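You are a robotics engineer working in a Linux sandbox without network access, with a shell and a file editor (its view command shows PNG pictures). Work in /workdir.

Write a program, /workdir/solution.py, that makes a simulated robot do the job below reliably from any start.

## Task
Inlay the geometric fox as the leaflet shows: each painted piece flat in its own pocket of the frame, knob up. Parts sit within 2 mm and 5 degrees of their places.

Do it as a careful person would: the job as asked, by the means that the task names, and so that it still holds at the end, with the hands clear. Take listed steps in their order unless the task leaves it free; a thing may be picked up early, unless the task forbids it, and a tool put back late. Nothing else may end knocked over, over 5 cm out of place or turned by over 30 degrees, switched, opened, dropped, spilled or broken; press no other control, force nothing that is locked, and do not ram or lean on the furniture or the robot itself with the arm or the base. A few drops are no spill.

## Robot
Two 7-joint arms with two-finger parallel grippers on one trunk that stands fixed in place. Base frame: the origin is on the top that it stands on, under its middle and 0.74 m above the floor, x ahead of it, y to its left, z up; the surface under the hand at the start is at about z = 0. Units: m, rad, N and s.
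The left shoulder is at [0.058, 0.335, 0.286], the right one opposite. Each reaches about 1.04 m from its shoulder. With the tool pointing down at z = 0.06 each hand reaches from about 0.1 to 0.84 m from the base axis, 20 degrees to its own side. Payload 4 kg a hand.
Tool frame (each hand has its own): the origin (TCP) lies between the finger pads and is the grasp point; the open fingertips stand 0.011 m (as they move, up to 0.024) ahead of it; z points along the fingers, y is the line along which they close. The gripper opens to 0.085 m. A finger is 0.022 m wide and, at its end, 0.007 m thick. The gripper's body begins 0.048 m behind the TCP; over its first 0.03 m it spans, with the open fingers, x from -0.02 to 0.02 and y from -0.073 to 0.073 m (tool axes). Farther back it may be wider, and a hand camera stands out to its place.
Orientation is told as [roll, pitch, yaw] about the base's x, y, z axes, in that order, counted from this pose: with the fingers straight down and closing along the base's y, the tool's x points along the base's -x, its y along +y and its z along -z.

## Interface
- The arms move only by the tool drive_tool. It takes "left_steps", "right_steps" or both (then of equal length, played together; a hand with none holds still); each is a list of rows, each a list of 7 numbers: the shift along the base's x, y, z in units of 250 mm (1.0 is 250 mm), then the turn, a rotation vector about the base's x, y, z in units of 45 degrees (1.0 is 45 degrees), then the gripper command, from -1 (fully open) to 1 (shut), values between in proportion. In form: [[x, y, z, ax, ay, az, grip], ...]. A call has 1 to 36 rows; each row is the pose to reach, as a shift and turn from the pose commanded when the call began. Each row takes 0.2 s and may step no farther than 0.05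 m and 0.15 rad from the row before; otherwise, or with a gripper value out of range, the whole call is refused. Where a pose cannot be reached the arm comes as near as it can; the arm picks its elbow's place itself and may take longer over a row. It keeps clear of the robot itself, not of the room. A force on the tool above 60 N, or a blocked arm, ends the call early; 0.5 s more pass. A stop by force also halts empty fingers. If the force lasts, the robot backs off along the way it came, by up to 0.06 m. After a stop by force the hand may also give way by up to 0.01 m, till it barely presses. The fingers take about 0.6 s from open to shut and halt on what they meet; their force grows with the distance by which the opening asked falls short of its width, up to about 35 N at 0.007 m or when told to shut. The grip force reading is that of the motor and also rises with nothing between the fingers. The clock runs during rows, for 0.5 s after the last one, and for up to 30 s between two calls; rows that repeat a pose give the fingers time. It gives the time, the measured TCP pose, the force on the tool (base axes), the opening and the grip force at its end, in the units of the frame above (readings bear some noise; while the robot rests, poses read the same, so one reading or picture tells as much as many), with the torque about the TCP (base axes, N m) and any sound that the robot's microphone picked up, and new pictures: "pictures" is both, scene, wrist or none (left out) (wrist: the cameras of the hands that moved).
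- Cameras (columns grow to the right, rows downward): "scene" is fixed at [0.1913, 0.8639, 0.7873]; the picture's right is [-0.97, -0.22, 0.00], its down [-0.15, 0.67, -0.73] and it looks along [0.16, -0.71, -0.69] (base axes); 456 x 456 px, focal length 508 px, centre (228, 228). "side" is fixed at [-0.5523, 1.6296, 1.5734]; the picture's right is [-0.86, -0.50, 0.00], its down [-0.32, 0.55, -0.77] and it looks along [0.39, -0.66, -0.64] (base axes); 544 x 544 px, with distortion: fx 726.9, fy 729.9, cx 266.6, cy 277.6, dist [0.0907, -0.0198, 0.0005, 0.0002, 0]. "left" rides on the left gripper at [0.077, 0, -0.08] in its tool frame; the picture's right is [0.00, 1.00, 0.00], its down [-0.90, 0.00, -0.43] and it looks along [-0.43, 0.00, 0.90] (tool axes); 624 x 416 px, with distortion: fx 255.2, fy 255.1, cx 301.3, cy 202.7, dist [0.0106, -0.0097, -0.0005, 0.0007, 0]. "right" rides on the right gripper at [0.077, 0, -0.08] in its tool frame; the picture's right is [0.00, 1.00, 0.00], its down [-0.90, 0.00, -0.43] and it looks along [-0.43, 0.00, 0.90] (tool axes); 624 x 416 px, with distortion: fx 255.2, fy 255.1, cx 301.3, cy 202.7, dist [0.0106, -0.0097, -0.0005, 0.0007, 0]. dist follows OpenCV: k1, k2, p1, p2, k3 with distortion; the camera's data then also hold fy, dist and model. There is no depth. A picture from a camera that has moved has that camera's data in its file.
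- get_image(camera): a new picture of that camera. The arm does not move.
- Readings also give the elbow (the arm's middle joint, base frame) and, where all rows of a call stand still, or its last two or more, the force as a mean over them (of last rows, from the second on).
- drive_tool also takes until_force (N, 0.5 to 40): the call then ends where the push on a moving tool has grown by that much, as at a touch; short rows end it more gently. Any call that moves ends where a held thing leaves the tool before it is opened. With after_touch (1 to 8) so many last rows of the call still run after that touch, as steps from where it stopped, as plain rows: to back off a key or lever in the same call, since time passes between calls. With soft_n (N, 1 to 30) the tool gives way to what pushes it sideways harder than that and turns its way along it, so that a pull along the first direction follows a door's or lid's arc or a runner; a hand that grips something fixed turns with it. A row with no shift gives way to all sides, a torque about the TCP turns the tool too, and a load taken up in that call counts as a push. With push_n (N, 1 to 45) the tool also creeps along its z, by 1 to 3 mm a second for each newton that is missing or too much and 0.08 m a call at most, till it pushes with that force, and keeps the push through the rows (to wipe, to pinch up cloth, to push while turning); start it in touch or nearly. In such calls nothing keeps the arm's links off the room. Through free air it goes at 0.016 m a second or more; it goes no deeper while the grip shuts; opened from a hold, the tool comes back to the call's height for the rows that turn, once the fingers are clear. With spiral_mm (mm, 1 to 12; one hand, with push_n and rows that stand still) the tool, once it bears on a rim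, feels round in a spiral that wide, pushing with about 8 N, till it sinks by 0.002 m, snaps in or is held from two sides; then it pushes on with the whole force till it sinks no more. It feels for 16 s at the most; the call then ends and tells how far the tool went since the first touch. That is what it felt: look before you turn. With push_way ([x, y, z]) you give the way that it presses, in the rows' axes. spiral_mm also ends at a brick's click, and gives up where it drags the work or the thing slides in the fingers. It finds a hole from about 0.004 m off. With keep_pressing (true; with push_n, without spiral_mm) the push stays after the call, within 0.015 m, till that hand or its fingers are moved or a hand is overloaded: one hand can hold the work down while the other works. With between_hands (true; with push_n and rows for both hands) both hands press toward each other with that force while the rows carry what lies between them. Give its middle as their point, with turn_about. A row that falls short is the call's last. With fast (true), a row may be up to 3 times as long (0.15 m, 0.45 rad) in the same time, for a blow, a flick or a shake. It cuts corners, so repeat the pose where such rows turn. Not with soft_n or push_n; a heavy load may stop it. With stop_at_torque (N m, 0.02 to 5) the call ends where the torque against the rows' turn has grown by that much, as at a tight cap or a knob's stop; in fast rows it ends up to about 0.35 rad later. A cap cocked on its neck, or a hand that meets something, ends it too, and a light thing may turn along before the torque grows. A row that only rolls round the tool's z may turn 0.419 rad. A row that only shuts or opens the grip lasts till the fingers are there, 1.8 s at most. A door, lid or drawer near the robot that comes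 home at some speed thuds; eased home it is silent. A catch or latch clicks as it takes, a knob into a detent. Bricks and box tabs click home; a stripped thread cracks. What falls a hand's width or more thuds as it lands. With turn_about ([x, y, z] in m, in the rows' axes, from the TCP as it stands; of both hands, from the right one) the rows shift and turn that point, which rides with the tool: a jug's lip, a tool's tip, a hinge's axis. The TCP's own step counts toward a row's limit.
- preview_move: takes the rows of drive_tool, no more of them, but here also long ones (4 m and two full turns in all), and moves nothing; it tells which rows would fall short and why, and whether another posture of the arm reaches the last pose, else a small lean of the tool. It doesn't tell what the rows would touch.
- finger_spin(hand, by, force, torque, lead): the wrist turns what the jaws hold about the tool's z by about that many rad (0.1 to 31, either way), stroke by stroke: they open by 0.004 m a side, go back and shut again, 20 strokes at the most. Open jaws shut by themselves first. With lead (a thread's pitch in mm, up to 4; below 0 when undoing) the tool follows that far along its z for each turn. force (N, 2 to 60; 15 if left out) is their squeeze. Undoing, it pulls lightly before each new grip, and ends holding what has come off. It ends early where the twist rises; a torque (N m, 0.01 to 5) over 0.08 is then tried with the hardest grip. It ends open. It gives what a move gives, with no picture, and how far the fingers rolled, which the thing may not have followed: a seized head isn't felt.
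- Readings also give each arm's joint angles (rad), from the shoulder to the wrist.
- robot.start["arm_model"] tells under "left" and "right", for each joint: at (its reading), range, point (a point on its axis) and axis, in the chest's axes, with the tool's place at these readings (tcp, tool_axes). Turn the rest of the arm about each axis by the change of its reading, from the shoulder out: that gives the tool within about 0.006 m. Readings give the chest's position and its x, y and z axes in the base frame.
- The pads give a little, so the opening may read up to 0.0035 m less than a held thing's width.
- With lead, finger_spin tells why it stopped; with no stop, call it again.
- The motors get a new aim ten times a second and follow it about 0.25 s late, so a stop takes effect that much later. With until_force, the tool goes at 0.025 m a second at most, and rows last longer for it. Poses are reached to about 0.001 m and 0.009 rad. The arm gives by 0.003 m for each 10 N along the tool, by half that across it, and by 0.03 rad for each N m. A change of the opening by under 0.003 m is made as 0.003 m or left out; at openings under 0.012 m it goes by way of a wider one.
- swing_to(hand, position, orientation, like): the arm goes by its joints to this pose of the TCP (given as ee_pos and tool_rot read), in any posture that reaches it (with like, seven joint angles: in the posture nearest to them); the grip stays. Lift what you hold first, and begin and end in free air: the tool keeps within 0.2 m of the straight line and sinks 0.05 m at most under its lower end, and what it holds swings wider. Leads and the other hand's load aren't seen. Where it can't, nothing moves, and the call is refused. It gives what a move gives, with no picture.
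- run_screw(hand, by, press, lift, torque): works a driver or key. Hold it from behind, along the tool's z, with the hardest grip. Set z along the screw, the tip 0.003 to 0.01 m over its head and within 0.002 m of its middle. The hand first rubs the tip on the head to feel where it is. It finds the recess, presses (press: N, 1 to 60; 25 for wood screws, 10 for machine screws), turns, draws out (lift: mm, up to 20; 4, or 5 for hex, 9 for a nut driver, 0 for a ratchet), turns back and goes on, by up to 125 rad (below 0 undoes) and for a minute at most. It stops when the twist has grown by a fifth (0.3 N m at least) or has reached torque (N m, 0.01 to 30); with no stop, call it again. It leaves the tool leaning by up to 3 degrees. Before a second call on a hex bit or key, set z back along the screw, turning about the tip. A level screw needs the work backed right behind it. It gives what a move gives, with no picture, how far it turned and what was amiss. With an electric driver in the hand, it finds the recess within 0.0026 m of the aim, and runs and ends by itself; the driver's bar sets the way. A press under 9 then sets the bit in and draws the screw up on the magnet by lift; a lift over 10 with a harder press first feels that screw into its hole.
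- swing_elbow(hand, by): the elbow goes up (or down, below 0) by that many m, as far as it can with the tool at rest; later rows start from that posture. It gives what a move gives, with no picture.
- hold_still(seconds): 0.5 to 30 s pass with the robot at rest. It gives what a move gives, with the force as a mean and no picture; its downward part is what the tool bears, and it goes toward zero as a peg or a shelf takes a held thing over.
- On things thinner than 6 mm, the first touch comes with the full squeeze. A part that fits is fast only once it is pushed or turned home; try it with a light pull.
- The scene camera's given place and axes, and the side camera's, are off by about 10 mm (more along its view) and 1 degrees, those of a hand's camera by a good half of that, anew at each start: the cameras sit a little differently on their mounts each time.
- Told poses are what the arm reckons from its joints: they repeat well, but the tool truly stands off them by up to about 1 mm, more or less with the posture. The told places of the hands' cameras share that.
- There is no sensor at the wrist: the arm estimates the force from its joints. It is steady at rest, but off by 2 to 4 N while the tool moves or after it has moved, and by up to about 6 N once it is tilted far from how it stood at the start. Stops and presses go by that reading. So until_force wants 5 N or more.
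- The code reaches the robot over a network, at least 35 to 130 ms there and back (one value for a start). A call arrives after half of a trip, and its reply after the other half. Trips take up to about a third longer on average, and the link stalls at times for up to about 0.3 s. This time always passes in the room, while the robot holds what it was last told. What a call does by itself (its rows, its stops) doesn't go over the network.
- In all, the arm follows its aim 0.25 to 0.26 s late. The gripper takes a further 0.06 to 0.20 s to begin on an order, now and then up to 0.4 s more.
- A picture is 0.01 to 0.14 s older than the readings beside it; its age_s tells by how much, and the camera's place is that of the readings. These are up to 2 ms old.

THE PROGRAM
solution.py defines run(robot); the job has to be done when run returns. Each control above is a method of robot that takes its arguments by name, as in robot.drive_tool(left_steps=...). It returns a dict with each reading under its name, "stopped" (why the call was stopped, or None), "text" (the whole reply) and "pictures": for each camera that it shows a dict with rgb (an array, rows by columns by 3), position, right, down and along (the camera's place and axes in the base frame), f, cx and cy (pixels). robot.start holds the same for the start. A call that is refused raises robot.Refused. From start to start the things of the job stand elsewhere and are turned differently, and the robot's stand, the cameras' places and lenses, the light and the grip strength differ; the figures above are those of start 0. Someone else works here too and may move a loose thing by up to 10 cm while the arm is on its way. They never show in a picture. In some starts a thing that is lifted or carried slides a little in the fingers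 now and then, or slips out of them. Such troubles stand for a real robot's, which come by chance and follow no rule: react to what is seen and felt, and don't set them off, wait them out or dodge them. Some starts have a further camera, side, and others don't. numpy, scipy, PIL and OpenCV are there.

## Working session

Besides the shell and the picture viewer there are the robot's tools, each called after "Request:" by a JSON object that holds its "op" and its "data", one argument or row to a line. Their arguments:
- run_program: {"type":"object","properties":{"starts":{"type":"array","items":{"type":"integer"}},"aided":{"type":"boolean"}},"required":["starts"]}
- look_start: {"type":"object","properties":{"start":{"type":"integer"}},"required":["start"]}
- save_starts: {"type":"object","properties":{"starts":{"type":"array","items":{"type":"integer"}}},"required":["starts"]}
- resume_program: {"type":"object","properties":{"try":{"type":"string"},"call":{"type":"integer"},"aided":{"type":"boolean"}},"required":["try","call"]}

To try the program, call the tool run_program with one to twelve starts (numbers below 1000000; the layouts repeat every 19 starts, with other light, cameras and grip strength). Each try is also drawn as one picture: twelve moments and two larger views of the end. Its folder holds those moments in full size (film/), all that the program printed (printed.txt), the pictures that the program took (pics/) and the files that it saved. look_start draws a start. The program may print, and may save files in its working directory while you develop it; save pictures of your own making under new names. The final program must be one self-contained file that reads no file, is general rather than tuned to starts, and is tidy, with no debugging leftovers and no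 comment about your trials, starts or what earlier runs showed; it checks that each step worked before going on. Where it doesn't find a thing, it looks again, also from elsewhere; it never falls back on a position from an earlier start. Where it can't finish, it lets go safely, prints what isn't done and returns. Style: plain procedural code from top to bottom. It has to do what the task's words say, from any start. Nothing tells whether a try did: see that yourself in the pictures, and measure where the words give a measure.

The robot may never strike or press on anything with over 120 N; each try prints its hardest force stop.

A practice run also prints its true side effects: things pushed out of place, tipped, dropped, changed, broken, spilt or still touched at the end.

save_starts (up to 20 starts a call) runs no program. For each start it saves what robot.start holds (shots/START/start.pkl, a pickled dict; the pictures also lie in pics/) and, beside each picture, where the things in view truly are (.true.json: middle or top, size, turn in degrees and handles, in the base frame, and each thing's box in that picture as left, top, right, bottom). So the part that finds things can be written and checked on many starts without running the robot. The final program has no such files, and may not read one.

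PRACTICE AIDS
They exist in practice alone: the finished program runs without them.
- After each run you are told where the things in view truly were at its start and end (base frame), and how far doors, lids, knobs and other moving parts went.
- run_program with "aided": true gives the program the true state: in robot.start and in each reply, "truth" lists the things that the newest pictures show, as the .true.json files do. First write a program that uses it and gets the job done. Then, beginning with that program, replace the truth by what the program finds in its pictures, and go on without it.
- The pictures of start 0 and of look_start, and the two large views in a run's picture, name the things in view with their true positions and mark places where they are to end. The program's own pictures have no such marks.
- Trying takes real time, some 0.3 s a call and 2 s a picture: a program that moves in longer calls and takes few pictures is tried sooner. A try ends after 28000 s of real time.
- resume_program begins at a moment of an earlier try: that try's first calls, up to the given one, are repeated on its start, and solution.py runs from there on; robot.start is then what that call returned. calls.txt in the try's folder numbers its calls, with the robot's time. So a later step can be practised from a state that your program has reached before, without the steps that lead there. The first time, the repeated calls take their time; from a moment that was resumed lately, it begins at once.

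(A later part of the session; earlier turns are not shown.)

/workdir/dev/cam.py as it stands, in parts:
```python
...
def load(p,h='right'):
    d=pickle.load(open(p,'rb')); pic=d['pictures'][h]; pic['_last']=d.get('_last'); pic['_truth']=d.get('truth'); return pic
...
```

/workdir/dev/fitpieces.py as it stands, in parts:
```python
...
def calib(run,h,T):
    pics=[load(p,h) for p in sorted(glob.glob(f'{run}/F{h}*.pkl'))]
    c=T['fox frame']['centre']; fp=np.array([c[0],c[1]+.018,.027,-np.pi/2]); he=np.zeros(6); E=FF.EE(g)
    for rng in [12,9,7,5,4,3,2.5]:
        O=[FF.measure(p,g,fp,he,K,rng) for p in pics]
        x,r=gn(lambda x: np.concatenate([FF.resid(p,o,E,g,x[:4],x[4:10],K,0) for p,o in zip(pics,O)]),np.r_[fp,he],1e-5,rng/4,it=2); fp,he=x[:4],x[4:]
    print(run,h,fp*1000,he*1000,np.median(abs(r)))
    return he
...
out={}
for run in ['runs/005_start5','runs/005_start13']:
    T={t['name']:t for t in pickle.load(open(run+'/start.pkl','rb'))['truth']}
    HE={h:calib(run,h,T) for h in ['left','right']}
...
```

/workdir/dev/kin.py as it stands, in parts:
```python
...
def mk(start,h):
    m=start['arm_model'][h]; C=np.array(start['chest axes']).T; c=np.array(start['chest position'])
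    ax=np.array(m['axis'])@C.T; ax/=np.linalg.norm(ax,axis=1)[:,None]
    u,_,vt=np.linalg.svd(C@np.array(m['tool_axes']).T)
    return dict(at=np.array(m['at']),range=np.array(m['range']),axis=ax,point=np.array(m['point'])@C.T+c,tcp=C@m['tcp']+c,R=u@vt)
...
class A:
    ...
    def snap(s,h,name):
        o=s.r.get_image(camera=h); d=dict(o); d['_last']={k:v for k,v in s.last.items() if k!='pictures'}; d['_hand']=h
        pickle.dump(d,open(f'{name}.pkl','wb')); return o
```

View /workdir/v/a.png

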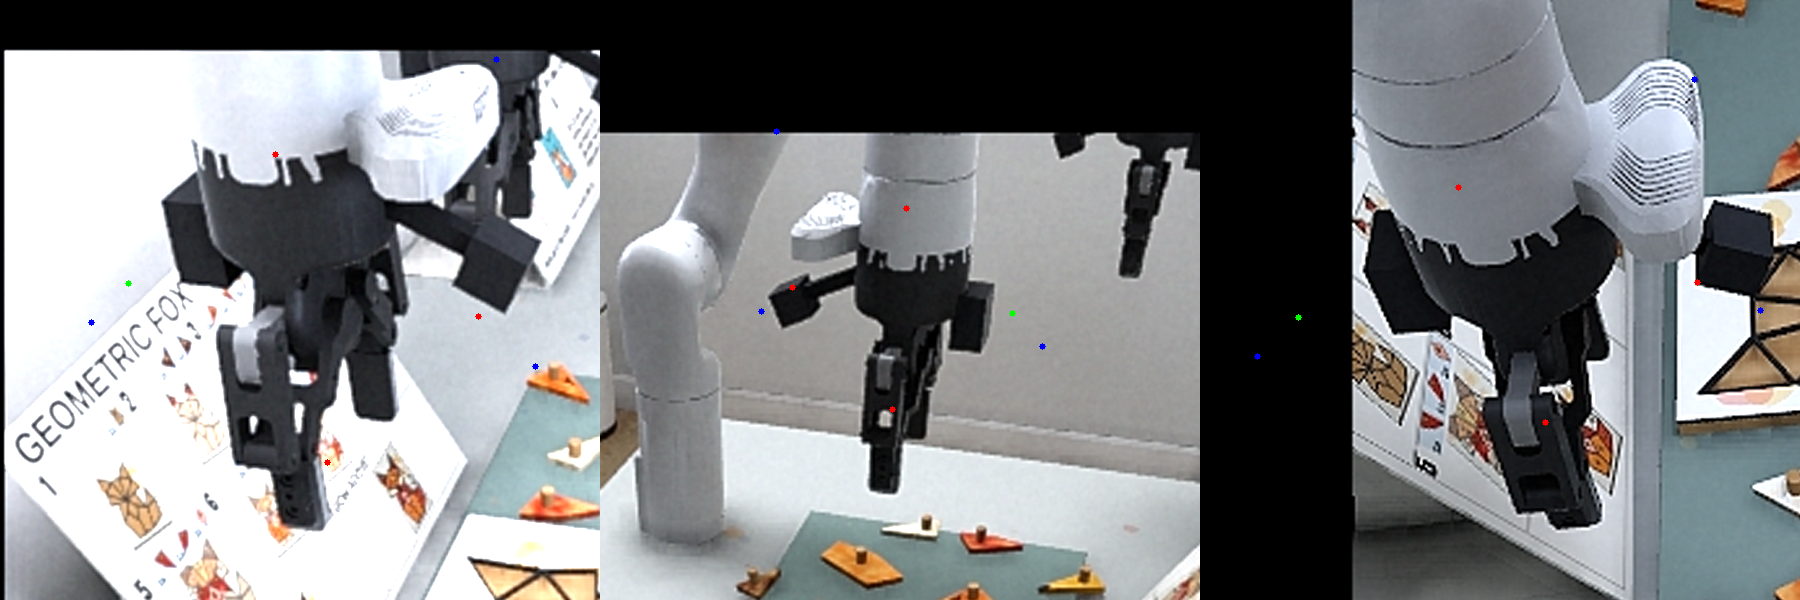

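```bash
cd /workdir; cat > dev/p1_model.py <<'E'
"""Inlay the geometric fox in the order of its leaflet.

The hand cameras are calibrated on the frame. Each piece is then recognised by its outline and
paint, taken by its knob, measured in the hand, lined up with its pocket in one picture, lowered
by touch and checked. Poses are 4 x 4 matrices in the base frame, in m.
"""
import cv2
import numpy as np
from scipy.spatial.transform import Rotation

# The fox as drawn on the frame, in mm: x to its right, y towards its ears. A capital letter is a
# point where ribs meet, the small letter is its mirror image.
MM = 0.001
CORNERS = {"N": (0, 6), "B": (20, 92), "T": (66, 64), "E": (68, 130), "C": (76, 22),
           "K": (44, 15.26), "S": (24, -28), "D": (0, -78), "H": (62, -54), "F": (40, -130),
           "M": (0, -130), "U": (112, -46), "V": (100, -108), "W": (96, 14)}
CORNERS.update({key.lower(): (-x, y) for key, (x, y) in CORNERS.items()})
OUTLINE = "MFVUWHKCTEBbetckhf"
PLATE = np.array([(-90, -146), (126, -146), (126, 146), (-90, 146)]) * MM
MIDDLE = np.array([18, 0, 0]) * MM

# Each piece: its corners counter-clockwise, its knob, and its paint as log(R/G), log(B/G).
PIECES = {
    "left ear": ("tbe", (-49.8, 93.8), (0.41, -0.47)),
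    "right ear": ("BTE", (49.8, 93.8), (0.42, -0.51)),
    "left eye": ("Nbt", (-33.0, 61.1), (0.48, -0.72)),
    "right eye": ("NTB", (33.0, 61.1), (0.59, -0.87)),
    "forehead": ("NBb", (0.0, 72.0), (0.31, -1.05)),
    "left cheek": ("Ntc", (-56.5, 34.3), (0.07, -0.15)),
    "right cheek": ("NCT", (56.5, 34.3), (0.07, -0.15)),
    "left shoulder": ("Nkhs", (-31.0, -6.0), (0.90, -0.47)),
    "right shoulder": ("NSHK", (31.0, -6.0), (0.56, -0.50)),
    "chest": ("NsDS", (0.0, -30.0), (0.30, -0.14)),
    "left leg": ("shfMD", (-26.0, -84.0), (0.40, -0.80)),
    "right leg": ("SDMFH", (26.0, -84.0), (0.44, -0.81)),
    "tail tip": ("HUW", (91.3, -32.5), (0.05, -0.09)),
    "tail": ("HFVU", (78.0, -89.0), (0.58, -0.56)),
}
# The eye pieces have one shape: the black eye, and the plain spot that mirrors it, from the knob.
EYE_MARKS = {"left eye": ((2.2, -15.9), (13.1, -9.5)), "right eye": ((-2.2, -15.9), (-13.1, -9.5))}
STEPS = [("left ear", "right ear"), ("left eye", "right eye", "forehead"),
         ("left cheek", "right cheek"), ("left shoulder", "right shoulder", "chest"),
         ("left leg", "right leg"), ("tail tip", "tail")]

POCKET_INSET, PIECE_INSET, OUTLINE_WIDTH = 1.55 * MM, 2.15 * MM, 2.2 * MM
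POCKET_DEPTH, THICKNESS, SIDE_SEEN = 5 * MM, 8 * MM, 6.8 * MM
KNOB_RADIUS, KNOB_HEIGHT = 5.7 * MM, 15.8 * MM
BOARD_TOP, FRAME_TOP = 8 * MM, 27 * MM
BOARD_HALF = np.array([0.395, 0.16])

HANDS = ("left", "right")
FULL_OPENING = 0.085
TOOL_DOWN = np.diag([-1.0, 1.0, -1.0])
CAMERA_IN_TOOL = np.array([[0, -0.9026, -0.4305, 0.077], [1, 0, 0, 0],
                           [0, -0.4305, 0.9026, -0.08], [0, 0, 0, 1]])
UP = np.array([0.0, 0.0, 1.0])
inv = np.linalg.inv
norm = np.linalg.norm


# ---------------------------------------------------------------- geometry

def turn(vector):
    return cv2.Rodrigues(np.asarray(vector, float))[0]


def pose(position=(0, 0, 0), axes=np.eye(3)):
    result = np.eye(4)
    result[:3, :3], result[:3, 3] = axes, position
    return result


def apply(frame, points):
    return points @ frame[:3, :3].T + frame[:3, 3]


def nudge(frame, change):
    """Shift a pose by change[:3] and turn it about its own origin by change[3:6]."""
    return pose(frame[:3, 3] + change[:3], turn(change[3:6]) @ frame[:3, :3])


def gap(start, end):
    """The change that nudges one pose into another."""
    spin = Rotation.from_matrix(end[:3, :3] @ start[:3, :3].T).as_rotvec()
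    return np.r_[end[:3, 3] - start[:3, 3], spin]


def raised(frame, height):
    return pose(UP * height) @ frame


def yaw_of(frame):
    return np.arctan2(frame[1, 0], frame[0, 0])


def tilt_of(frame):
    return np.arccos(min(1.0, abs(frame[2, 2])))


def at_height(points, height):
    return np.concatenate([points, np.full(points.shape[:-1] + (1,), height)], -1)


def polygon(letters, inset):
    """The fox's polygon with these corners, with every side moved inwards."""
    points = np.array([CORNERS[letter] for letter in letters]) * MM
    sides = np.roll(points, -1, 0) - points
    inward = sides[:, ::-1] * [-1, 1] / norm(sides, axis=1)[:, None]
    before = np.roll(inward, 1, 0)
    return points + inset * (inward + before) / (1 + (inward * before).sum(1))[:, None]


def along_sides(corners, margin, spacing):
    """Points along a polygon's sides, clear of its corners, and the sides' directions there."""
    points, directions = [], []
    for start, end in zip(corners, np.roll(corners, -1, 0)):
        length = norm(end - start)
        count = max(2, int((length - 2 * margin) / spacing) + 1)
        for distance in np.linspace(margin, length - margin, count):
            points.append(start + (end - start) * distance / length)
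            directions.append((end - start) / length)
    return at_height(np.array(points), 0), at_height(np.array(directions), 0)


def shape_of(name, inset=0.0):
    """A piece's top face in its own frame, whose origin is the foot of the knob."""
    return polygon(PIECES[name][0], PIECE_INSET + inset) - np.array(PIECES[name][1]) * MM


def seat_of(name):
    """A piece's pose in the frame's coordinates when it lies in its pocket."""
    return pose(np.r_[np.array(PIECES[name][1]) * MM, THICKNESS - POCKET_DEPTH])


def beside_frame(frame, points):
    """How far points lie outside the frame's plate, seen from above; below 0 inside."""
    return (abs(apply(inv(frame), points) - MIDDLE)[..., :2] - PLATE[2] + MIDDLE[:2]).max(-1)


def fingertip_reach(opening):
    return 0.0245 - 0.0135 * (opening / FULL_OPENING) ** 2.2


def robust_fit(residuals, start, expected, spread, scale):
    """A Gauss-Newton step on residuals in pixels that shuns outliers and respects a prior."""
    now = residuals(start)
    slopes = np.stack([residuals(start + step) - now for step in np.eye(len(start)) * 1e-5], 1) * 1e5
    step = np.zeros(len(start))
    for _ in range(6):
        weighted = slopes.T / (1 + ((now + slopes @ step) / scale) ** 2)
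        step = -np.linalg.solve(weighted @ slopes + np.diag(spread ** -2.0),
                                weighted @ now + (start - expected) / spread ** 2)
    return start + step


ROUND = np.array([(np.cos(a), np.sin(a)) for a in np.arange(12) * np.pi / 6])
KNOB_RIM = at_height(ROUND * KNOB_RADIUS, KNOB_HEIGHT)
KNOB_BODY = np.r_[KNOB_RIM, KNOB_RIM * [1, 1, 0]]
PIECE_EDGES = {name: along_sides(shape_of(name), 5 * MM, 3.5 * MM) for name in PIECES}
POCKET_EDGES = {name: along_sides(polygon(PIECES[name][0], POCKET_INSET), 7 * MM, 5 * MM)
                for name in PIECES}
RIM_EDGES = [along_sides(polygon(OUTLINE, -OUTLINE_WIDTH)[::-1], 7 * MM, 4 * MM),
             along_sides(PLATE, 10 * MM, 12 * MM)]


def body_of(name):
    return np.r_[at_height(shape_of(name), 0), at_height(shape_of(name), -THICKNESS)]


E
cat > dev/p2_vision.py <<'E'
# ---------------------------------------------------------------- pictures

def project(view, points):
    local = (points - view["pose"][:3, 3]) @ view["pose"][:3, :3]
    depth = np.maximum(local[..., 2], 0.005)
    x, y = np.clip(local[..., 0] / depth, -2, 2), np.clip(local[..., 1] / depth, -2, 2)
    k1, k2, p1, p2 = view["dist"][:4]
    r2 = x * x + y * y
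    radial = 1 + k1 * r2 + k2 * r2 * r2
    bent = np.stack([x * radial + 2 * p1 * x * y + p2 * (r2 + 2 * x * x),
                     y * radial + 2 * p2 * x * y + p1 * (r2 + 2 * y * y)], -1)
    return bent * view["focal"] + view["centre"]


def sample(image, pixels):
    grid = pixels.reshape(len(pixels), -1, 2).astype(np.float32)
    values = cv2.remap(image, grid, None, cv2.INTER_LINEAR)
    return values.reshape(pixels.shape[:-1] + image.shape[2:])


def blot(view, mask, points, margin):
    """Clear the part of a mask that a convex body covers."""
    hull = cv2.convexHull(np.round(project(view, points)).astype(np.int32))
    cv2.fillConvexPoly(mask, hull, 0)
    cv2.polylines(mask, [hull], True, 0, 2 * margin)


def gripper_parts(opening):
    """Convex bodies in the tool frame that cover the gripper as its camera sees it."""
    half, tip = opening / 2, fingertip_reach(opening)
    profiles = [(0.0115, [(half, tip), (half + 0.008, tip), (half + 0.016, tip - 0.025),
                          (half + 0.016, tip - 0.045), (half, tip - 0.045)]),
                (0.0145, [(half + 0.002, tip - 0.04), (half + 0.036, tip - 0.036),
                          (0.078, -0.065), (0.01, -0.065)]),
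                (0.0200, [(half, tip - 0.052), (half + 0.014, tip - 0.052), (0.025, -0.065),
                          (0.005, -0.065)]),
                (0.0240, [(0.0, -0.047), (0.03, -0.047), (0.04, -0.075), (0.0, -0.075)])]
    return [np.array([(x, side * y, z) for y, z in profile for x in (-width, width)])
            for width, profile in profiles for side in (-1, 1)]


def make_view(picture, opening, camera):
    """A hand camera's picture, white-balanced, with its pose and the part free of the gripper."""
    told = pose(picture["position"], Rotation.from_matrix(
        np.array([picture["right"], picture["down"], picture["along"]]).T).as_matrix())
    image = cv2.GaussianBlur(picture["rgb"].astype(np.float32), (0, 0), 0.6)
    view = {"image": image / np.float32(camera["white"]), "told": told,
            "pose": told @ camera["mount"], "tool": told @ inv(CAMERA_IN_TOOL),
            "focal": np.array([picture["f"], picture.get("fy", picture["f"])]),
            "centre": np.array([picture["cx"], picture["cy"]]) - 0.5,
            "dist": picture.get("dist", np.zeros(5)), "free": np.zeros(image.shape[:2], np.float32)}
    view["free"][6:-6, 6:-6] = 1
    for part in gripper_parts(opening):
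        blot(view, view["free"], apply(view["tool"], part), 3 if camera["calibrated"] else 22)
    return view


def from_above(view, plane, half_size, cell):
    """The picture redrawn on a plane: its colours, where they are valid, and the cells' places."""
    steps = np.arange(-round(half_size / cell), round(half_size / cell) + 1) * cell
    places = apply(plane, at_height(np.stack(np.meshgrid(steps, steps), -1), 0))
    pixels = project(view, places)
    return sample(view["image"], pixels), sample(view["free"], pixels) > 0.99, places


def edge_axes(view, frame, points, directions):
    """Where edge points fall in a picture, with unit vectors along the edge and to its left."""
    pixels = project(view, apply(frame, points))
    along = project(view, apply(frame, points + directions * MM)) - pixels
    along /= np.maximum(norm(along, axis=1), 1e-9)[:, None]
    return pixels, along, along[:, ::-1] * [1, -1]


def slopes_across(view, pixels, along, across, reach):
    """The colour slope across edges, every quarter pixel within reach."""
    shifts = np.arange(-reach - 0.5, reach + 0.51, 0.25)
    grid = (pixels[:, None, None] + shifts[None, :, None, None] * across[:, None, None]
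            + np.arange(-2, 3)[None, None, :, None] * along[:, None, None])
    profile = sample(view["image"], grid).mean(2)
    return profile[:, 4:] - profile[:, :-4]


def peaks(strength):
    """Each row's peak: its offset from the middle in pixels, and its height (0 at a row's end)."""
    shifts = (np.arange(strength.shape[1]) - strength.shape[1] // 2) * 0.25
    best, height = strength.argmax(1), strength.max(1)
    crest = np.clip(strength - 0.7 * height[:, None], 0, None) * (abs(shifts - shifts[best, None]) < 1.4)
    inside = (best > 0) & (best < len(shifts) - 1)
    return crest @ shifts / np.maximum(crest.sum(1), 1e-9), height * inside


def misfit(view, frame, edges):
    """The distance in pixels from each model point to the edge found for it."""
    return ((project(view, apply(frame, edges["points"])) - edges["pixels"]) * edges["across"]).sum(1)


def support(view, frame, edges):
    """The share of the model's visible edges that the picture bears out."""
    close = np.exp(-(misfit(view, frame, edges) / 1.2) ** 2)
    return (close * np.minimum(1, edges["strength"] / 0.04)).sum() / max(edges["visible"], 15)


# ---------------------------------------------------------------- seeing the frame

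def frame_edges(view, frame, empty, reach):
    """Find the dark-to-light edges of the frame's plate, of its outline and of its empty pockets."""
    eye = apply(inv(frame), view["pose"][:3, 3])
    parts = list(RIM_EDGES)
    for name in empty:
        points, directions = POCKET_EDGES[name]
        wall_seen = np.cross(directions, eye - points)[:, 2] > 0
        parts.append((points - UP * POCKET_DEPTH * wall_seen[:, None], directions))
    points, directions = (np.concatenate(part) for part in zip(*parts))
    pixels, along, across = edge_axes(view, frame, points, directions)
    shift, strength = peaks(slopes_across(view, pixels, along, across, reach) @ [0.4, 0.45, 0.15])
    visible = sample(view["free"], pixels) > 0.99
    keep = visible & (strength > 0.03)
    return {"points": points[keep], "pixels": (pixels + across * shift[:, None])[keep],
            "across": across[keep], "strength": strength[keep], "visible": visible.sum()}


def fit_frame(view, frame, empty, reaches=(6, 4, 2.5, 2), slack=1.0):
    """Refine the frame's pose in one picture; gives the pose and its support."""
    level = pose([frame[0, 3], frame[1, 3], FRAME_TOP], turn(UP * yaw_of(frame)))
    spread = np.array([0.02, 0.02, 0.001 * slack, 0.003 * slack, 0.003 * slack, 0.1])
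    change = gap(level, frame)
    for reach in reaches:
        edges = frame_edges(view, nudge(level, change), empty, reach)
        if len(edges["points"]) < 25:
            return frame, 0.0
        change = robust_fit(lambda x: misfit(view, nudge(level, x), edges), change, 0, spread, reach / 4)
    return nudge(level, change), support(view, nudge(level, change), edges)


def search_frame(view, empty):
    """Look for the pattern of black ribs anywhere in a picture; gives the pose and its support."""
    cell, half = 3 * MM, 56
    below = pose([view["pose"][0, 3], view["pose"][1, 3], FRAME_TOP])
    colours, valid, places = from_above(view, below, 0.54, cell)
    grey = np.log(colours.mean(2) + 0.05)
    lines = np.clip(cv2.morphologyEx(grey, cv2.MORPH_BLACKHAT, np.ones((5, 5), np.uint8)), 0, 0.8)
    lines = cv2.GaussianBlur(lines * cv2.erode(np.uint8(valid), np.ones((5, 5), np.uint8)), (0, 0), 1)
    found = []
    for yaw in np.radians(np.arange(0, 360, 3)):
        pattern = np.zeros((2 * half + 1, 2 * half + 1), np.float32)
        for letters, _, _ in PIECES.values():
            cells = polygon(letters, 0) @ turn(UP * yaw)[:2, :2].T / cell + half
            cv2.polylines(pattern, [np.round(cells * 16).astype(np.int32)], True, 1, 1, cv2.LINE_8, 4)
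        pattern = cv2.GaussianBlur(pattern, (0, 0), 0.8) - cv2.GaussianBlur(pattern, (0, 0), 4)
        _, score, _, (column, row) = cv2.minMaxLoc(cv2.matchTemplate(lines, pattern, cv2.TM_CCORR))
        found.append((score, pose(places[row + half, column + half], turn(UP * yaw))))
    found.sort(key=lambda item: -item[0])
    fits = [fit_frame(view, frame, empty, (7, 6, 4, 3, 2.5, 2), 10) for _, frame in found[:3]]
    return max(fits, key=lambda fit: fit[1])


def fit_mount(views, frames, empty):
    """Find how the camera truly sits on the hand from views of the frame, each already fitted."""
    edges = [frame_edges(view, frame, empty, 2) for view, frame in zip(views, frames)]
    level = pose([frames[-1][0, 3], frames[-1][1, 3], FRAME_TOP], turn(UP * yaw_of(frames[-1])))

    def residuals(x):
        return np.concatenate([misfit(dict(view, pose=view["told"] @ nudge(np.eye(4), x[:6])),
                                      nudge(level, x[6:]), found) for view, found in zip(views, edges)])

    spread = np.array([0.01] * 3 + [0.02] * 3 + [0.05, 0.05, 0.00005, 0.0003, 0.0003, 0.1])
    change = np.zeros(12)
    for scale in (20, 5, 1, 0.5):
        change = robust_fit(residuals, change, 0, spread, scale)
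    return nudge(np.eye(4), change[:6]), nudge(level, change[6:]), np.median(abs(residuals(change)))


def plate_white(view, frame):
    """The colour of the frame's white margin in a picture."""
    pixels = project(view, apply(frame, along_sides(PLATE * 0.95, 0, 10 * MM)[0]))
    return np.median(sample(view["image"], pixels)[sample(view["free"], pixels) > 0.99], 0)


# ---------------------------------------------------------------- seeing a piece

def piece_edges(view, name, piece, reach):
    """Find a piece's edges: its top face, the foot of the sides in sight, and the knob's rim."""
    free = view["free"].copy()
    blot(view, free, apply(piece, KNOB_BODY), 2)
    points, directions = PIECE_EDGES[name]
    feet = points - UP * SIDE_SEEN
    pixels, along, across = edge_axes(view, piece, points, directions)
    side = np.maximum(0, ((pixels - project(view, apply(piece, feet))) * across).sum(1))
    foot_pixels = pixels - across * side[:, None]
    top = norm(slopes_across(view, pixels, along, across, reach), axis=2)
    foot = norm(slopes_across(view, foot_pixels, along, across, reach), axis=2)
    apart = side > 3.5
    shift, strength = peaks(np.where(apart[:, None] & (reach <= 2), top, (top + foot) / 2))
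    visible = (sample(free, pixels) > 0.99) & (sample(free, foot_pixels) > 0.99)
    keep = visible & (strength > 0.012)

    rim_pixels, rim_along, rim_across = edge_axes(view, piece, KNOB_RIM, np.cross(UP, KNOB_RIM) / KNOB_RADIUS)
    rim_shift, rim_strength = peaks(norm(slopes_across(view, rim_pixels, rim_along / 2, rim_across,
                                                       min(reach, 4)), axis=2))
    rim_visible = sample(view["free"], rim_pixels) > 0.99
    rim_keep = rim_visible & (rim_strength > 0.012)
    return {"points": np.r_[points[keep], KNOB_RIM[rim_keep]],
            "pixels": np.r_[(pixels + across * shift[:, None])[keep],
                            (rim_pixels + rim_across * rim_shift[:, None])[rim_keep]],
            "across": np.r_[across[keep], rim_across[rim_keep]],
            "strength": np.r_[strength[keep], rim_strength[rim_keep]],
            "visible": visible.sum() + rim_visible.sum()}


def fit_piece(views, name, piece, expected, spread, reaches):
    """Refine a piece's pose in these views; gives the pose and its support in each of them.

    The seventh unknown takes up blur that makes the whole outline look wider or narrower.
    """
    change, spread = np.r_[gap(expected, piece), 0], np.r_[spread, 0.3]
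    for reach in reaches:
        edges = [piece_edges(view, name, nudge(expected, change), reach) for view in views]
        if sum(len(found["points"]) for found in edges) < 10:
            return piece, [0.0] * len(views)
        change = robust_fit(lambda x: np.concatenate([misfit(view, nudge(expected, x), found) + x[6]
                                                      for view, found in zip(views, edges)]),
                            change, 0, spread, reach / 3.5)
    piece = nudge(expected, change)
    return piece, [support(view, piece, found) for view, found in zip(views, edges)]


def paint_penalty(view, name, piece):
    """How badly the colours on a piece's face disagree with its paint; 0 where they agree."""
    free = view["free"].copy()
    blot(view, free, apply(piece, KNOB_BODY), 1)
    pixels = project(view, apply(piece, along_sides(shape_of(name, 3 * MM), 2 * MM, 3 * MM)[0]))
    colours = sample(view["image"], pixels)[sample(free, pixels) > 0.99] + 0.005
    if len(colours) < 6:
        return 1.0
    paint = np.array(PIECES[name][2])
    off = norm(np.log(colours[:, ::2] / colours[:, 1:2]) - paint, axis=1) / (0.12 + 0.25 * norm(paint))
    penalty = 0.3 * np.clip(off - 1, 0, 1.5).mean()
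    if name in EYE_MARKS:
        pixels = project(view, apply(piece, at_height(np.array(EYE_MARKS[name]) * MM, 0)))
        mark, plain = sample(view["image"], pixels)[:, 0] / np.median(colours[:, 0])
        penalty += 0.3 * np.clip(mark - plain + 0.3, 0, 1)
    return penalty


def match_outlines(view, plane, names, span):
    """The best places and turns of these outlines on a plane, with the knob near its origin."""
    cell = 1.5 * MM
    reach = round(span / cell)
    colours, valid, places = from_above(view, plane, 0.066 + span, cell)
    slope = (cv2.Sobel(colours, -1, 1, 0) + 1j * cv2.Sobel(colours, -1, 0, 1)) / 8
    field = (slope ** 2).sum(2)
    field = field / (abs(field) + 0.035 ** 2) * valid
    field = cv2.GaussianBlur(field.real, (0, 0), 0.9) + 1j * cv2.GaussianBlur(field.imag, (0, 0), 0.9)
    windows = np.lib.stride_tricks.sliding_window_view(field, (2 * reach + 1, 2 * reach + 1))
    first = len(field) // 2 - reach
    yaws = np.radians(np.arange(0, 360, 5))
    turns = np.exp(1j * yaws)[:, None]
    found = []
    for name in names:
        points, directions = (part[::2, :2] @ [1, 1j] for part in PIECE_EDGES[name])
        cells = np.round(points * turns / cell) + first * (1 + 1j)
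        scores = np.einsum("ypij,yp->yij", windows[cells.imag.astype(int), cells.real.astype(int)],
                           np.complex64(-np.conj(directions * turns) ** 2)).real / len(points)
        for _ in range(3):
            index, row, column = np.unravel_index(scores.argmax(), scores.shape)
            piece = pose(places[first + row, first + column], plane[:3, :3] @ turn(UP * yaws[index]))
            found.append((scores.max() - 0.7 * paint_penalty(view, name, piece), name, piece))
            scores[np.arange(index - 5, index + 6) % len(yaws)] = -1
    return [item[1:] for item in sorted(found, key=lambda item: -item[0])]


def judge(views, name, piece, height, reaches):
    """Fit one guess at a loose piece whose top is near this height, lying flat or leaning."""
    level = pose([piece[0, 3], piece[1, 3], height], turn(UP * yaw_of(piece)))
    piece, supports = fit_piece(views, name, piece, level, [0.01, 0.01, 0.004, 0.12, 0.12, 0.2], reaches)
    score = np.mean(supports) - paint_penalty(views[-1], name, piece) - 0.15 * tilt_of(piece)
    return {"name": name, "pose": piece, "score": score, "last": supports[-1], "height": height}


def recognise(view, point, names, span=0.018):
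    """The guesses, best first, at which piece has its knob near this point and how it lies."""
    matches = match_outlines(view, pose(point), names, span)[:6]
    scale = view["focal"][0] * MM / norm(view["pose"][:3, 3] - point)
    reaches = [max(2, round(scale * mm)) for mm in (4.5, 3.5, 2.5, 1.5, 1)]
    guesses = [judge([view], name, piece, point[2], reaches) for name, piece in matches]
    return sorted(guesses, key=lambda guess: -guess["score"])


def detect_pieces(view, allowed, names):
    """Recognise the pieces behind the warm-coloured patches that lie where allowed(places) holds."""
    cell = 1.5 * MM
    eye = view["pose"][:3, 3]
    below = pose([eye[0], eye[1], BOARD_TOP + THICKNESS - 2 * MM])
    colours, valid, places = from_above(view, below, 1.1 * eye[2], cell)
    colours = cv2.GaussianBlur(colours, (0, 0), 0.8) + 0.02
    warm = np.uint8(valid & allowed(places) & (np.log(colours[..., 0] / colours[..., 2]) > 0.27))
    _, labels, sizes, _ = cv2.connectedComponentsWithStats(warm)
    warm[sizes[labels, cv2.CC_STAT_AREA] * cell ** 2 > 0.012] = 0
    warm = cv2.morphologyEx(warm, cv2.MORPH_CLOSE, np.ones((5, 5), np.uint8))
    pixels = project(view, places)
    found = []
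    for _ in range(30):
        _, depth, _, (column, row) = cv2.minMaxLoc(cv2.distanceTransform(warm, cv2.DIST_L2, 5))
        if depth * cell < 4 * MM:
            break
        guess = recognise(view, places[row, column], names)[0]
        cv2.circle(warm, (column, row), round(depth) + 6, 0, -1)
        if guess["score"] > 0.4:
            found.append(guess)
            rest = np.ones_like(view["free"])
            blot(view, rest, apply(guess["pose"], np.r_[body_of(guess["name"]), KNOB_RIM]), 3)
            warm[sample(rest, pixels) < 0.5] = 0
    return found


E
cat > dev/lib.py <<'E'
import glob,pickle,json
exec(''.join(open(f).read() for f in sorted(glob.glob('/workdir/dev/p[0-9]_*.py'))))
np.set_printoptions(precision=3,suppress=True,linewidth=170)
def raw_cam(): return dict(white=np.full(3,200.),mount=np.eye(4),calibrated=False)
def true_pose(t):
    n=t['name'][:-6]; P=shape_of(n); c=(P.min(0)+P.max(0))/2; R=turn(UP*np.radians(t['yaw']))
    return n,pose(np.array(t['centre'])-R@np.r_[c,0.004],R)
def draw(view,items,S=2,mask=True):
    im=np.uint8(np.clip(view['image']*230,0,255)); 
    im=cv2.resize(im,None,fx=S,fy=S,interpolation=cv2.INTER_CUBIC)
    if mask: cv2.drawContours(im,cv2.findContours(cv2.resize(np.uint8(view['free']),None,fx=S,fy=S),cv2.RETR_LIST,cv2.CHAIN_APPROX_NONE)[0],-1,(255,0,255),1)
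    px=lambda P: np.int32(((project(view,P)+.5)*S-.5)*16)
    for n,T,txt in items:
        if n=='frame':
            for k in PIECES: cv2.polylines(im,[px(apply(T,at_height(polygon(PIECES[k][0],POCKET_INSET),0)))],True,(0,255,0),1,cv2.LINE_AA,4)
            continue
        cv2.polylines(im,[px(apply(T,at_height(shape_of(n),0))),px(apply(T,KNOB_RIM))],True,(0,255,255),1,cv2.LINE_AA,4)
        if txt: cv2.putText(im,txt,tuple((px(T[:3,3])//16+[10,-25]).tolist()),0,.45,(255,255,0),1,cv2.LINE_AA)
    return im
def save(ims,cols,path='/workdir/v/a.png'):
    h,w=ims[0].shape[:2]; M=np.zeros((h*-(-len(ims)//cols),w*cols,3),np.uint8)
    for j,i in enumerate(ims): M[j//cols*h:j//cols*h+i.shape[0],j%cols*w:j%cols*w+i.shape[1]]=i
    cv2.imwrite(path,M[...,::-1])
E
cat > dev/t1.py <<'E'
exec(open('/workdir/dev/lib.py').read())
import time
ims=[]
for run in ['runs/005_start5','runs/005_start13']:
    T={t['name']:t for t in pickle.load(open(run+'/start.pkl','rb'))['truth']}
    cams={}
    for h in HANDS:
        cam=raw_cam(); views=[make_view(pickle.load(open(f,'rb'))['pictures'][h],.085,cam) for f in sorted(glob.glob(f'{run}/F{h}*.pkl'))]
        t=time.time(); fr=[search_frame(v,PIECES) for v in views]; print([round(f[1],2) for f in fr],time.time()-t)
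        m,F,e=fit_mount(views,[f[0] for f in fr],PIECES); print(gap(np.eye(4),m)*1000,gap(np.eye(4),F)*1000,e,[plate_white(v,f[0]) for v,f in zip(views,fr)])
        cams[h]=dict(white=200*plate_white(views[0],fr[0][0]),mount=m,calibrated=True)
    pickle.dump(cams,open(run+'/cams.pk','wb'))
    for n,t in T.items():
        if 'piece' not in n: continue
        n,P=true_pose(t); s=n
        for f in sorted(glob.glob(f"{run}/P_{n.replace(' ','')}piece_*.pkl")):
            d=pickle.load(open(f,'rb')); h=d['_hand']; v=make_view(d['pictures'][h],.085,cams[h]); t0=time.time()
            G=detect_pieces(v,lambda p: norm(p[...,:2]-P[:2,3],axis=-1)<.05,PIECES)
            G=[g for g in G if norm(g['pose'][:3,3]-P[:3,3])<.03]
            if not G: s+=' | NONE'; continue
            g=G[0]; e=gap(P,g['pose']); o=[x for x in recognise(v,g['pose'][:3,3],PIECES) if x['name']!=g['name'] or abs(gap(x['pose'],g['pose'])[5])>.3]
            s+=f" | {'' if g['name']==n and abs(e[5])<.1 else 'WRONG '+g['name']} {g['score']:.2f}/{o[0]['score']:.2f} z{e[2]*1000:.1f} t{np.degrees(tilt_of(g['pose'])):.0f}"
        print(s,round(time.time()-t0,2))
    ims.append(draw(v,[(g['name'],g['pose'],'')],1.5))
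for n,w in [('f2',.0211),('leaf1',0)]:
    cam=raw_cam(); views=[make_view(pickle.load(open(f'runs/003_start3/f{i}.pkl','rb'))['pictures']['right'],[.085,.085,.021,.021][i],cam) for i in range(4)]
    m,F,e=fit_mount(views,[search_frame(v,PIECES)[0] for v in views],PIECES)
    ims.append(draw(make_view(pickle.load(open(f'runs/003_start3/{n}.pkl','rb'))['pictures']['right'],w,dict(white=np.full(3,120.),mount=m,calibrated=True)),[],1.5))
save(ims,2)
E
python3 dev/t1.py
```

```text
[np.float64(0.97), np.float64(0.96), np.float64(0.96), np.float64(0.93), np.float64(0.94)] 1.8122031688690186
[ 2.326 -2.186 -2.343  8.613  0.082 -7.783] [  352.24      6.489    26.999    -0.174     0.268 -1579.31 ] 0.18872332073333833 [array([0.956, 0.933, 0.919], dtype=float32), array([0.899, 0.878, 0.86 ], dtype=float32), array([0.927, 0.901, 0.886], dtype=float32), array([0.79 , 0.77 , 0.751], dtype=float32), array([0.866, 0.843, 0.825], dtype=float32)]
[np.float64(0.96), np.float64(0.95), np.float64(0.94), np.float64(0.93), np.float64(0.9)] 1.731438398361206
[-0.815  0.811  2.429 -6.375 -9.81  -3.349] [  351.896     5.644    26.998    -0.119     0.085 -1580.518] 0.22711573470656912 [array([1.093, 1.104, 1.127], dtype=float32), array([1.063, 1.073, 1.094], dtype=float32), array([0.978, 0.989, 1.009], dtype=float32), array([1.064, 1.076, 1.097], dtype=float32), array([1.052, 1.061, 1.085], dtype=float32)]
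left ear | WRONG right ear 0.71/0.69 z-1.9 t0 |  0.94/0.75 z-1.7 t0 0.25
right ear |  0.97/0.81 z-1.4 t1 |  0.83/0.78 z-0.4 t1 |  0.93/0.79 z-0.8 t0 |  0.91/0.80 z-1.1 t1 0.35
forehead |  0.87/0.38 z-2.4 t2 |  0.91/0.53 z-0.5 t0 |  0.93/0.44 z-0.5 t0 |  0.87/0.50 z-0.8 t0 0.25
left eye |  0.97/0.67 z-1.5 t1 |  0.93/0.65 z-1.1 t0 |  0.93/0.64 z-0.2 t0 |  0.94/0.66 z-1.0 t0 0.25
right eye |  0.99/0.68 z-1.4 t1 |  0.93/0.58 z-1.1 t0 |  0.98/0.65 z-0.0 t0 |  0.96/0.66 z-0.0 t0 0.26
left cheek |  0.97/0.67 z-1.8 t1 |  0.92/0.81 z-1.1 t1 |  0.95/0.82 z-0.6 t1 |  0.93/0.85 z-0.1 t0 0.27
right cheek |  0.94/0.83 z-2.0 t1 |  0.96/0.85 z-1.9 t1 0.3
chest |  0.89/0.58 z2.6 t3 |  0.87/0.57 z1.0 t1 0.26
left shoulder |  0.98/0.44 z-2.2 t1 |  0.98/0.34 z-0.7 t0 |  0.93/0.58 z-0.1 t0 |  0.94/0.48 z-0.8 t0 0.26
right shoulder |  0.96/0.57 z-2.4 t2 |  0.91/0.49 z-1.2 t1 |  0.95/0.56 z-1.3 t1 |  0.94/0.53 z-0.5 t1 0.49
left leg |  0.98/0.65 z-0.8 t1 |  0.98/0.63 z-0.8 t1 0.26
right leg |  0.97/0.65 z0.7 t0 |  0.95/0.58 z0.8 t0 0.27
tail |  0.98/0.54 z-1.6 t1 |  0.96/0.47 z-0.7 t1 |  0.97/0.48 z-0.0 t0 |  0.93/0.52 z-0.3 t0 0.25
tail tip |  0.95/0.59 z-1.5 t1 |  0.91/0.57 z-0.9 t0 |  0.94/0.60 z-0.4 t0 |  0.94/0.52 z-0.5 t1 0.25
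[np.float64(0.95), np.float64(0.92), np.float64(0.94), np.float64(0.9), np.float64(0.93)] 1.7462894916534424
[ -3.661  -7.498  -6.461   4.231 -11.711  -3.272] [  353.583    17.656    27.002    -0.116     0.011 -1565.422] 0.25181306143847204 [array([0.944, 0.964, 0.944], dtype=float32), array([0.884, 0.898, 0.878], dtype=float32), array([0.919, 0.935, 0.914], dtype=float32), array([0.893, 0.908, 0.883], dtype=float32), array([0.941, 0.952, 0.932], dtype=float32)]
[np.float64(0.99), np.float64(0.98), np.float64(0.98), np.float64(0.97), np.float64(0.96)] 1.8185622692108154
[ 2.324 -5.588 -3.622  2.789  6.076  7.142] [  352.581    18.287    26.992    -0.107     0.046 -1570.291] 0.12607324652148508 [array([1.126, 1.131, 1.128], dtype=float32), array([1.237, 1.248, 1.241], dtype=float32), array([1.192, 1.199, 1.195], dtype=float32), array([1.166, 1.175, 1.168], dtype=float32), array([1.174, 1.181, 1.182], dtype=float32)]
left ear |  0.86/0.79 z-3.2 t1 |  0.95/0.79 z-2.7 t0 0.28
right ear |  0.97/0.83 z-1.9 t0 |  0.84/0.75 z-1.4 t1 |  0.96/0.79 z-0.7 t0 |  0.93/0.82 z-1.3 t1 0.24
forehead |  0.92/0.39 z-1.8 t1 |  0.90/0.37 z-1.8 t0 |  0.81/0.43 z-0.3 t2 |  0.87/0.47 z-0.3 t0 0.4
left eye |  0.96/0.66 z-2.5 t2 |  0.89/0.61 z-0.0 t0 |  0.97/0.66 z0.1 t0 |  0.91/0.65 z0.2 t0 0.28
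right eye |  0.99/0.68 z-1.5 t1 |  0.96/0.61 z-1.3 t0 |  0.98/0.65 z-0.6 t0 |  0.96/0.68 z-0.8 t0 0.27
left cheek |  0.91/0.81 z0.2 t9 0.29
right cheek |  0.96/0.86 z-2.3 t1 |  0.96/0.85 z-2.8 t2 0.27
chest |  0.78/0.58 z1.3 t1 |  0.97/0.65 z1.1 t1 |  0.90/0.65 z-0.9 t1 |  0.92/0.52 z0.5 t1 0.28
left shoulder |  0.98/0.52 z-2.6 t1 |  0.91/0.40 z-1.0 t0 |  0.95/0.54 z0.0 t1 |  0.91/0.44 z-1.1 t1 0.28
right shoulder |  0.96/0.61 z-3.1 t1 |  0.93/0.50 z-1.5 t1 |  0.96/0.60 z-1.7 t1 |  0.95/0.59 z-1.3 t1 0.52
left leg |  0.98/0.67 z-2.3 t1 |  0.97/0.63 z-1.0 t0 |  0.98/0.64 z-0.6 t0 |  0.91/0.69 z-0.3 t0 0.53
right leg |  0.94/0.61 z0.3 t1 |  0.95/0.59 z-0.1 t1 0.28
tail |  0.99/0.57 z-1.9 t1 |  0.96/0.49 z-0.6 t0 |  0.97/0.49 z-0.7 t0 |  0.93/0.59 z-0.6 t0 0.28
tail tip |  0.92/0.63 z-1.7 t1 |  0.94/0.57 z-1.8 t1 |  0.90/0.57 z-0.1 t1 |  0.92/0.62 z-0.3 t1 0.25
```

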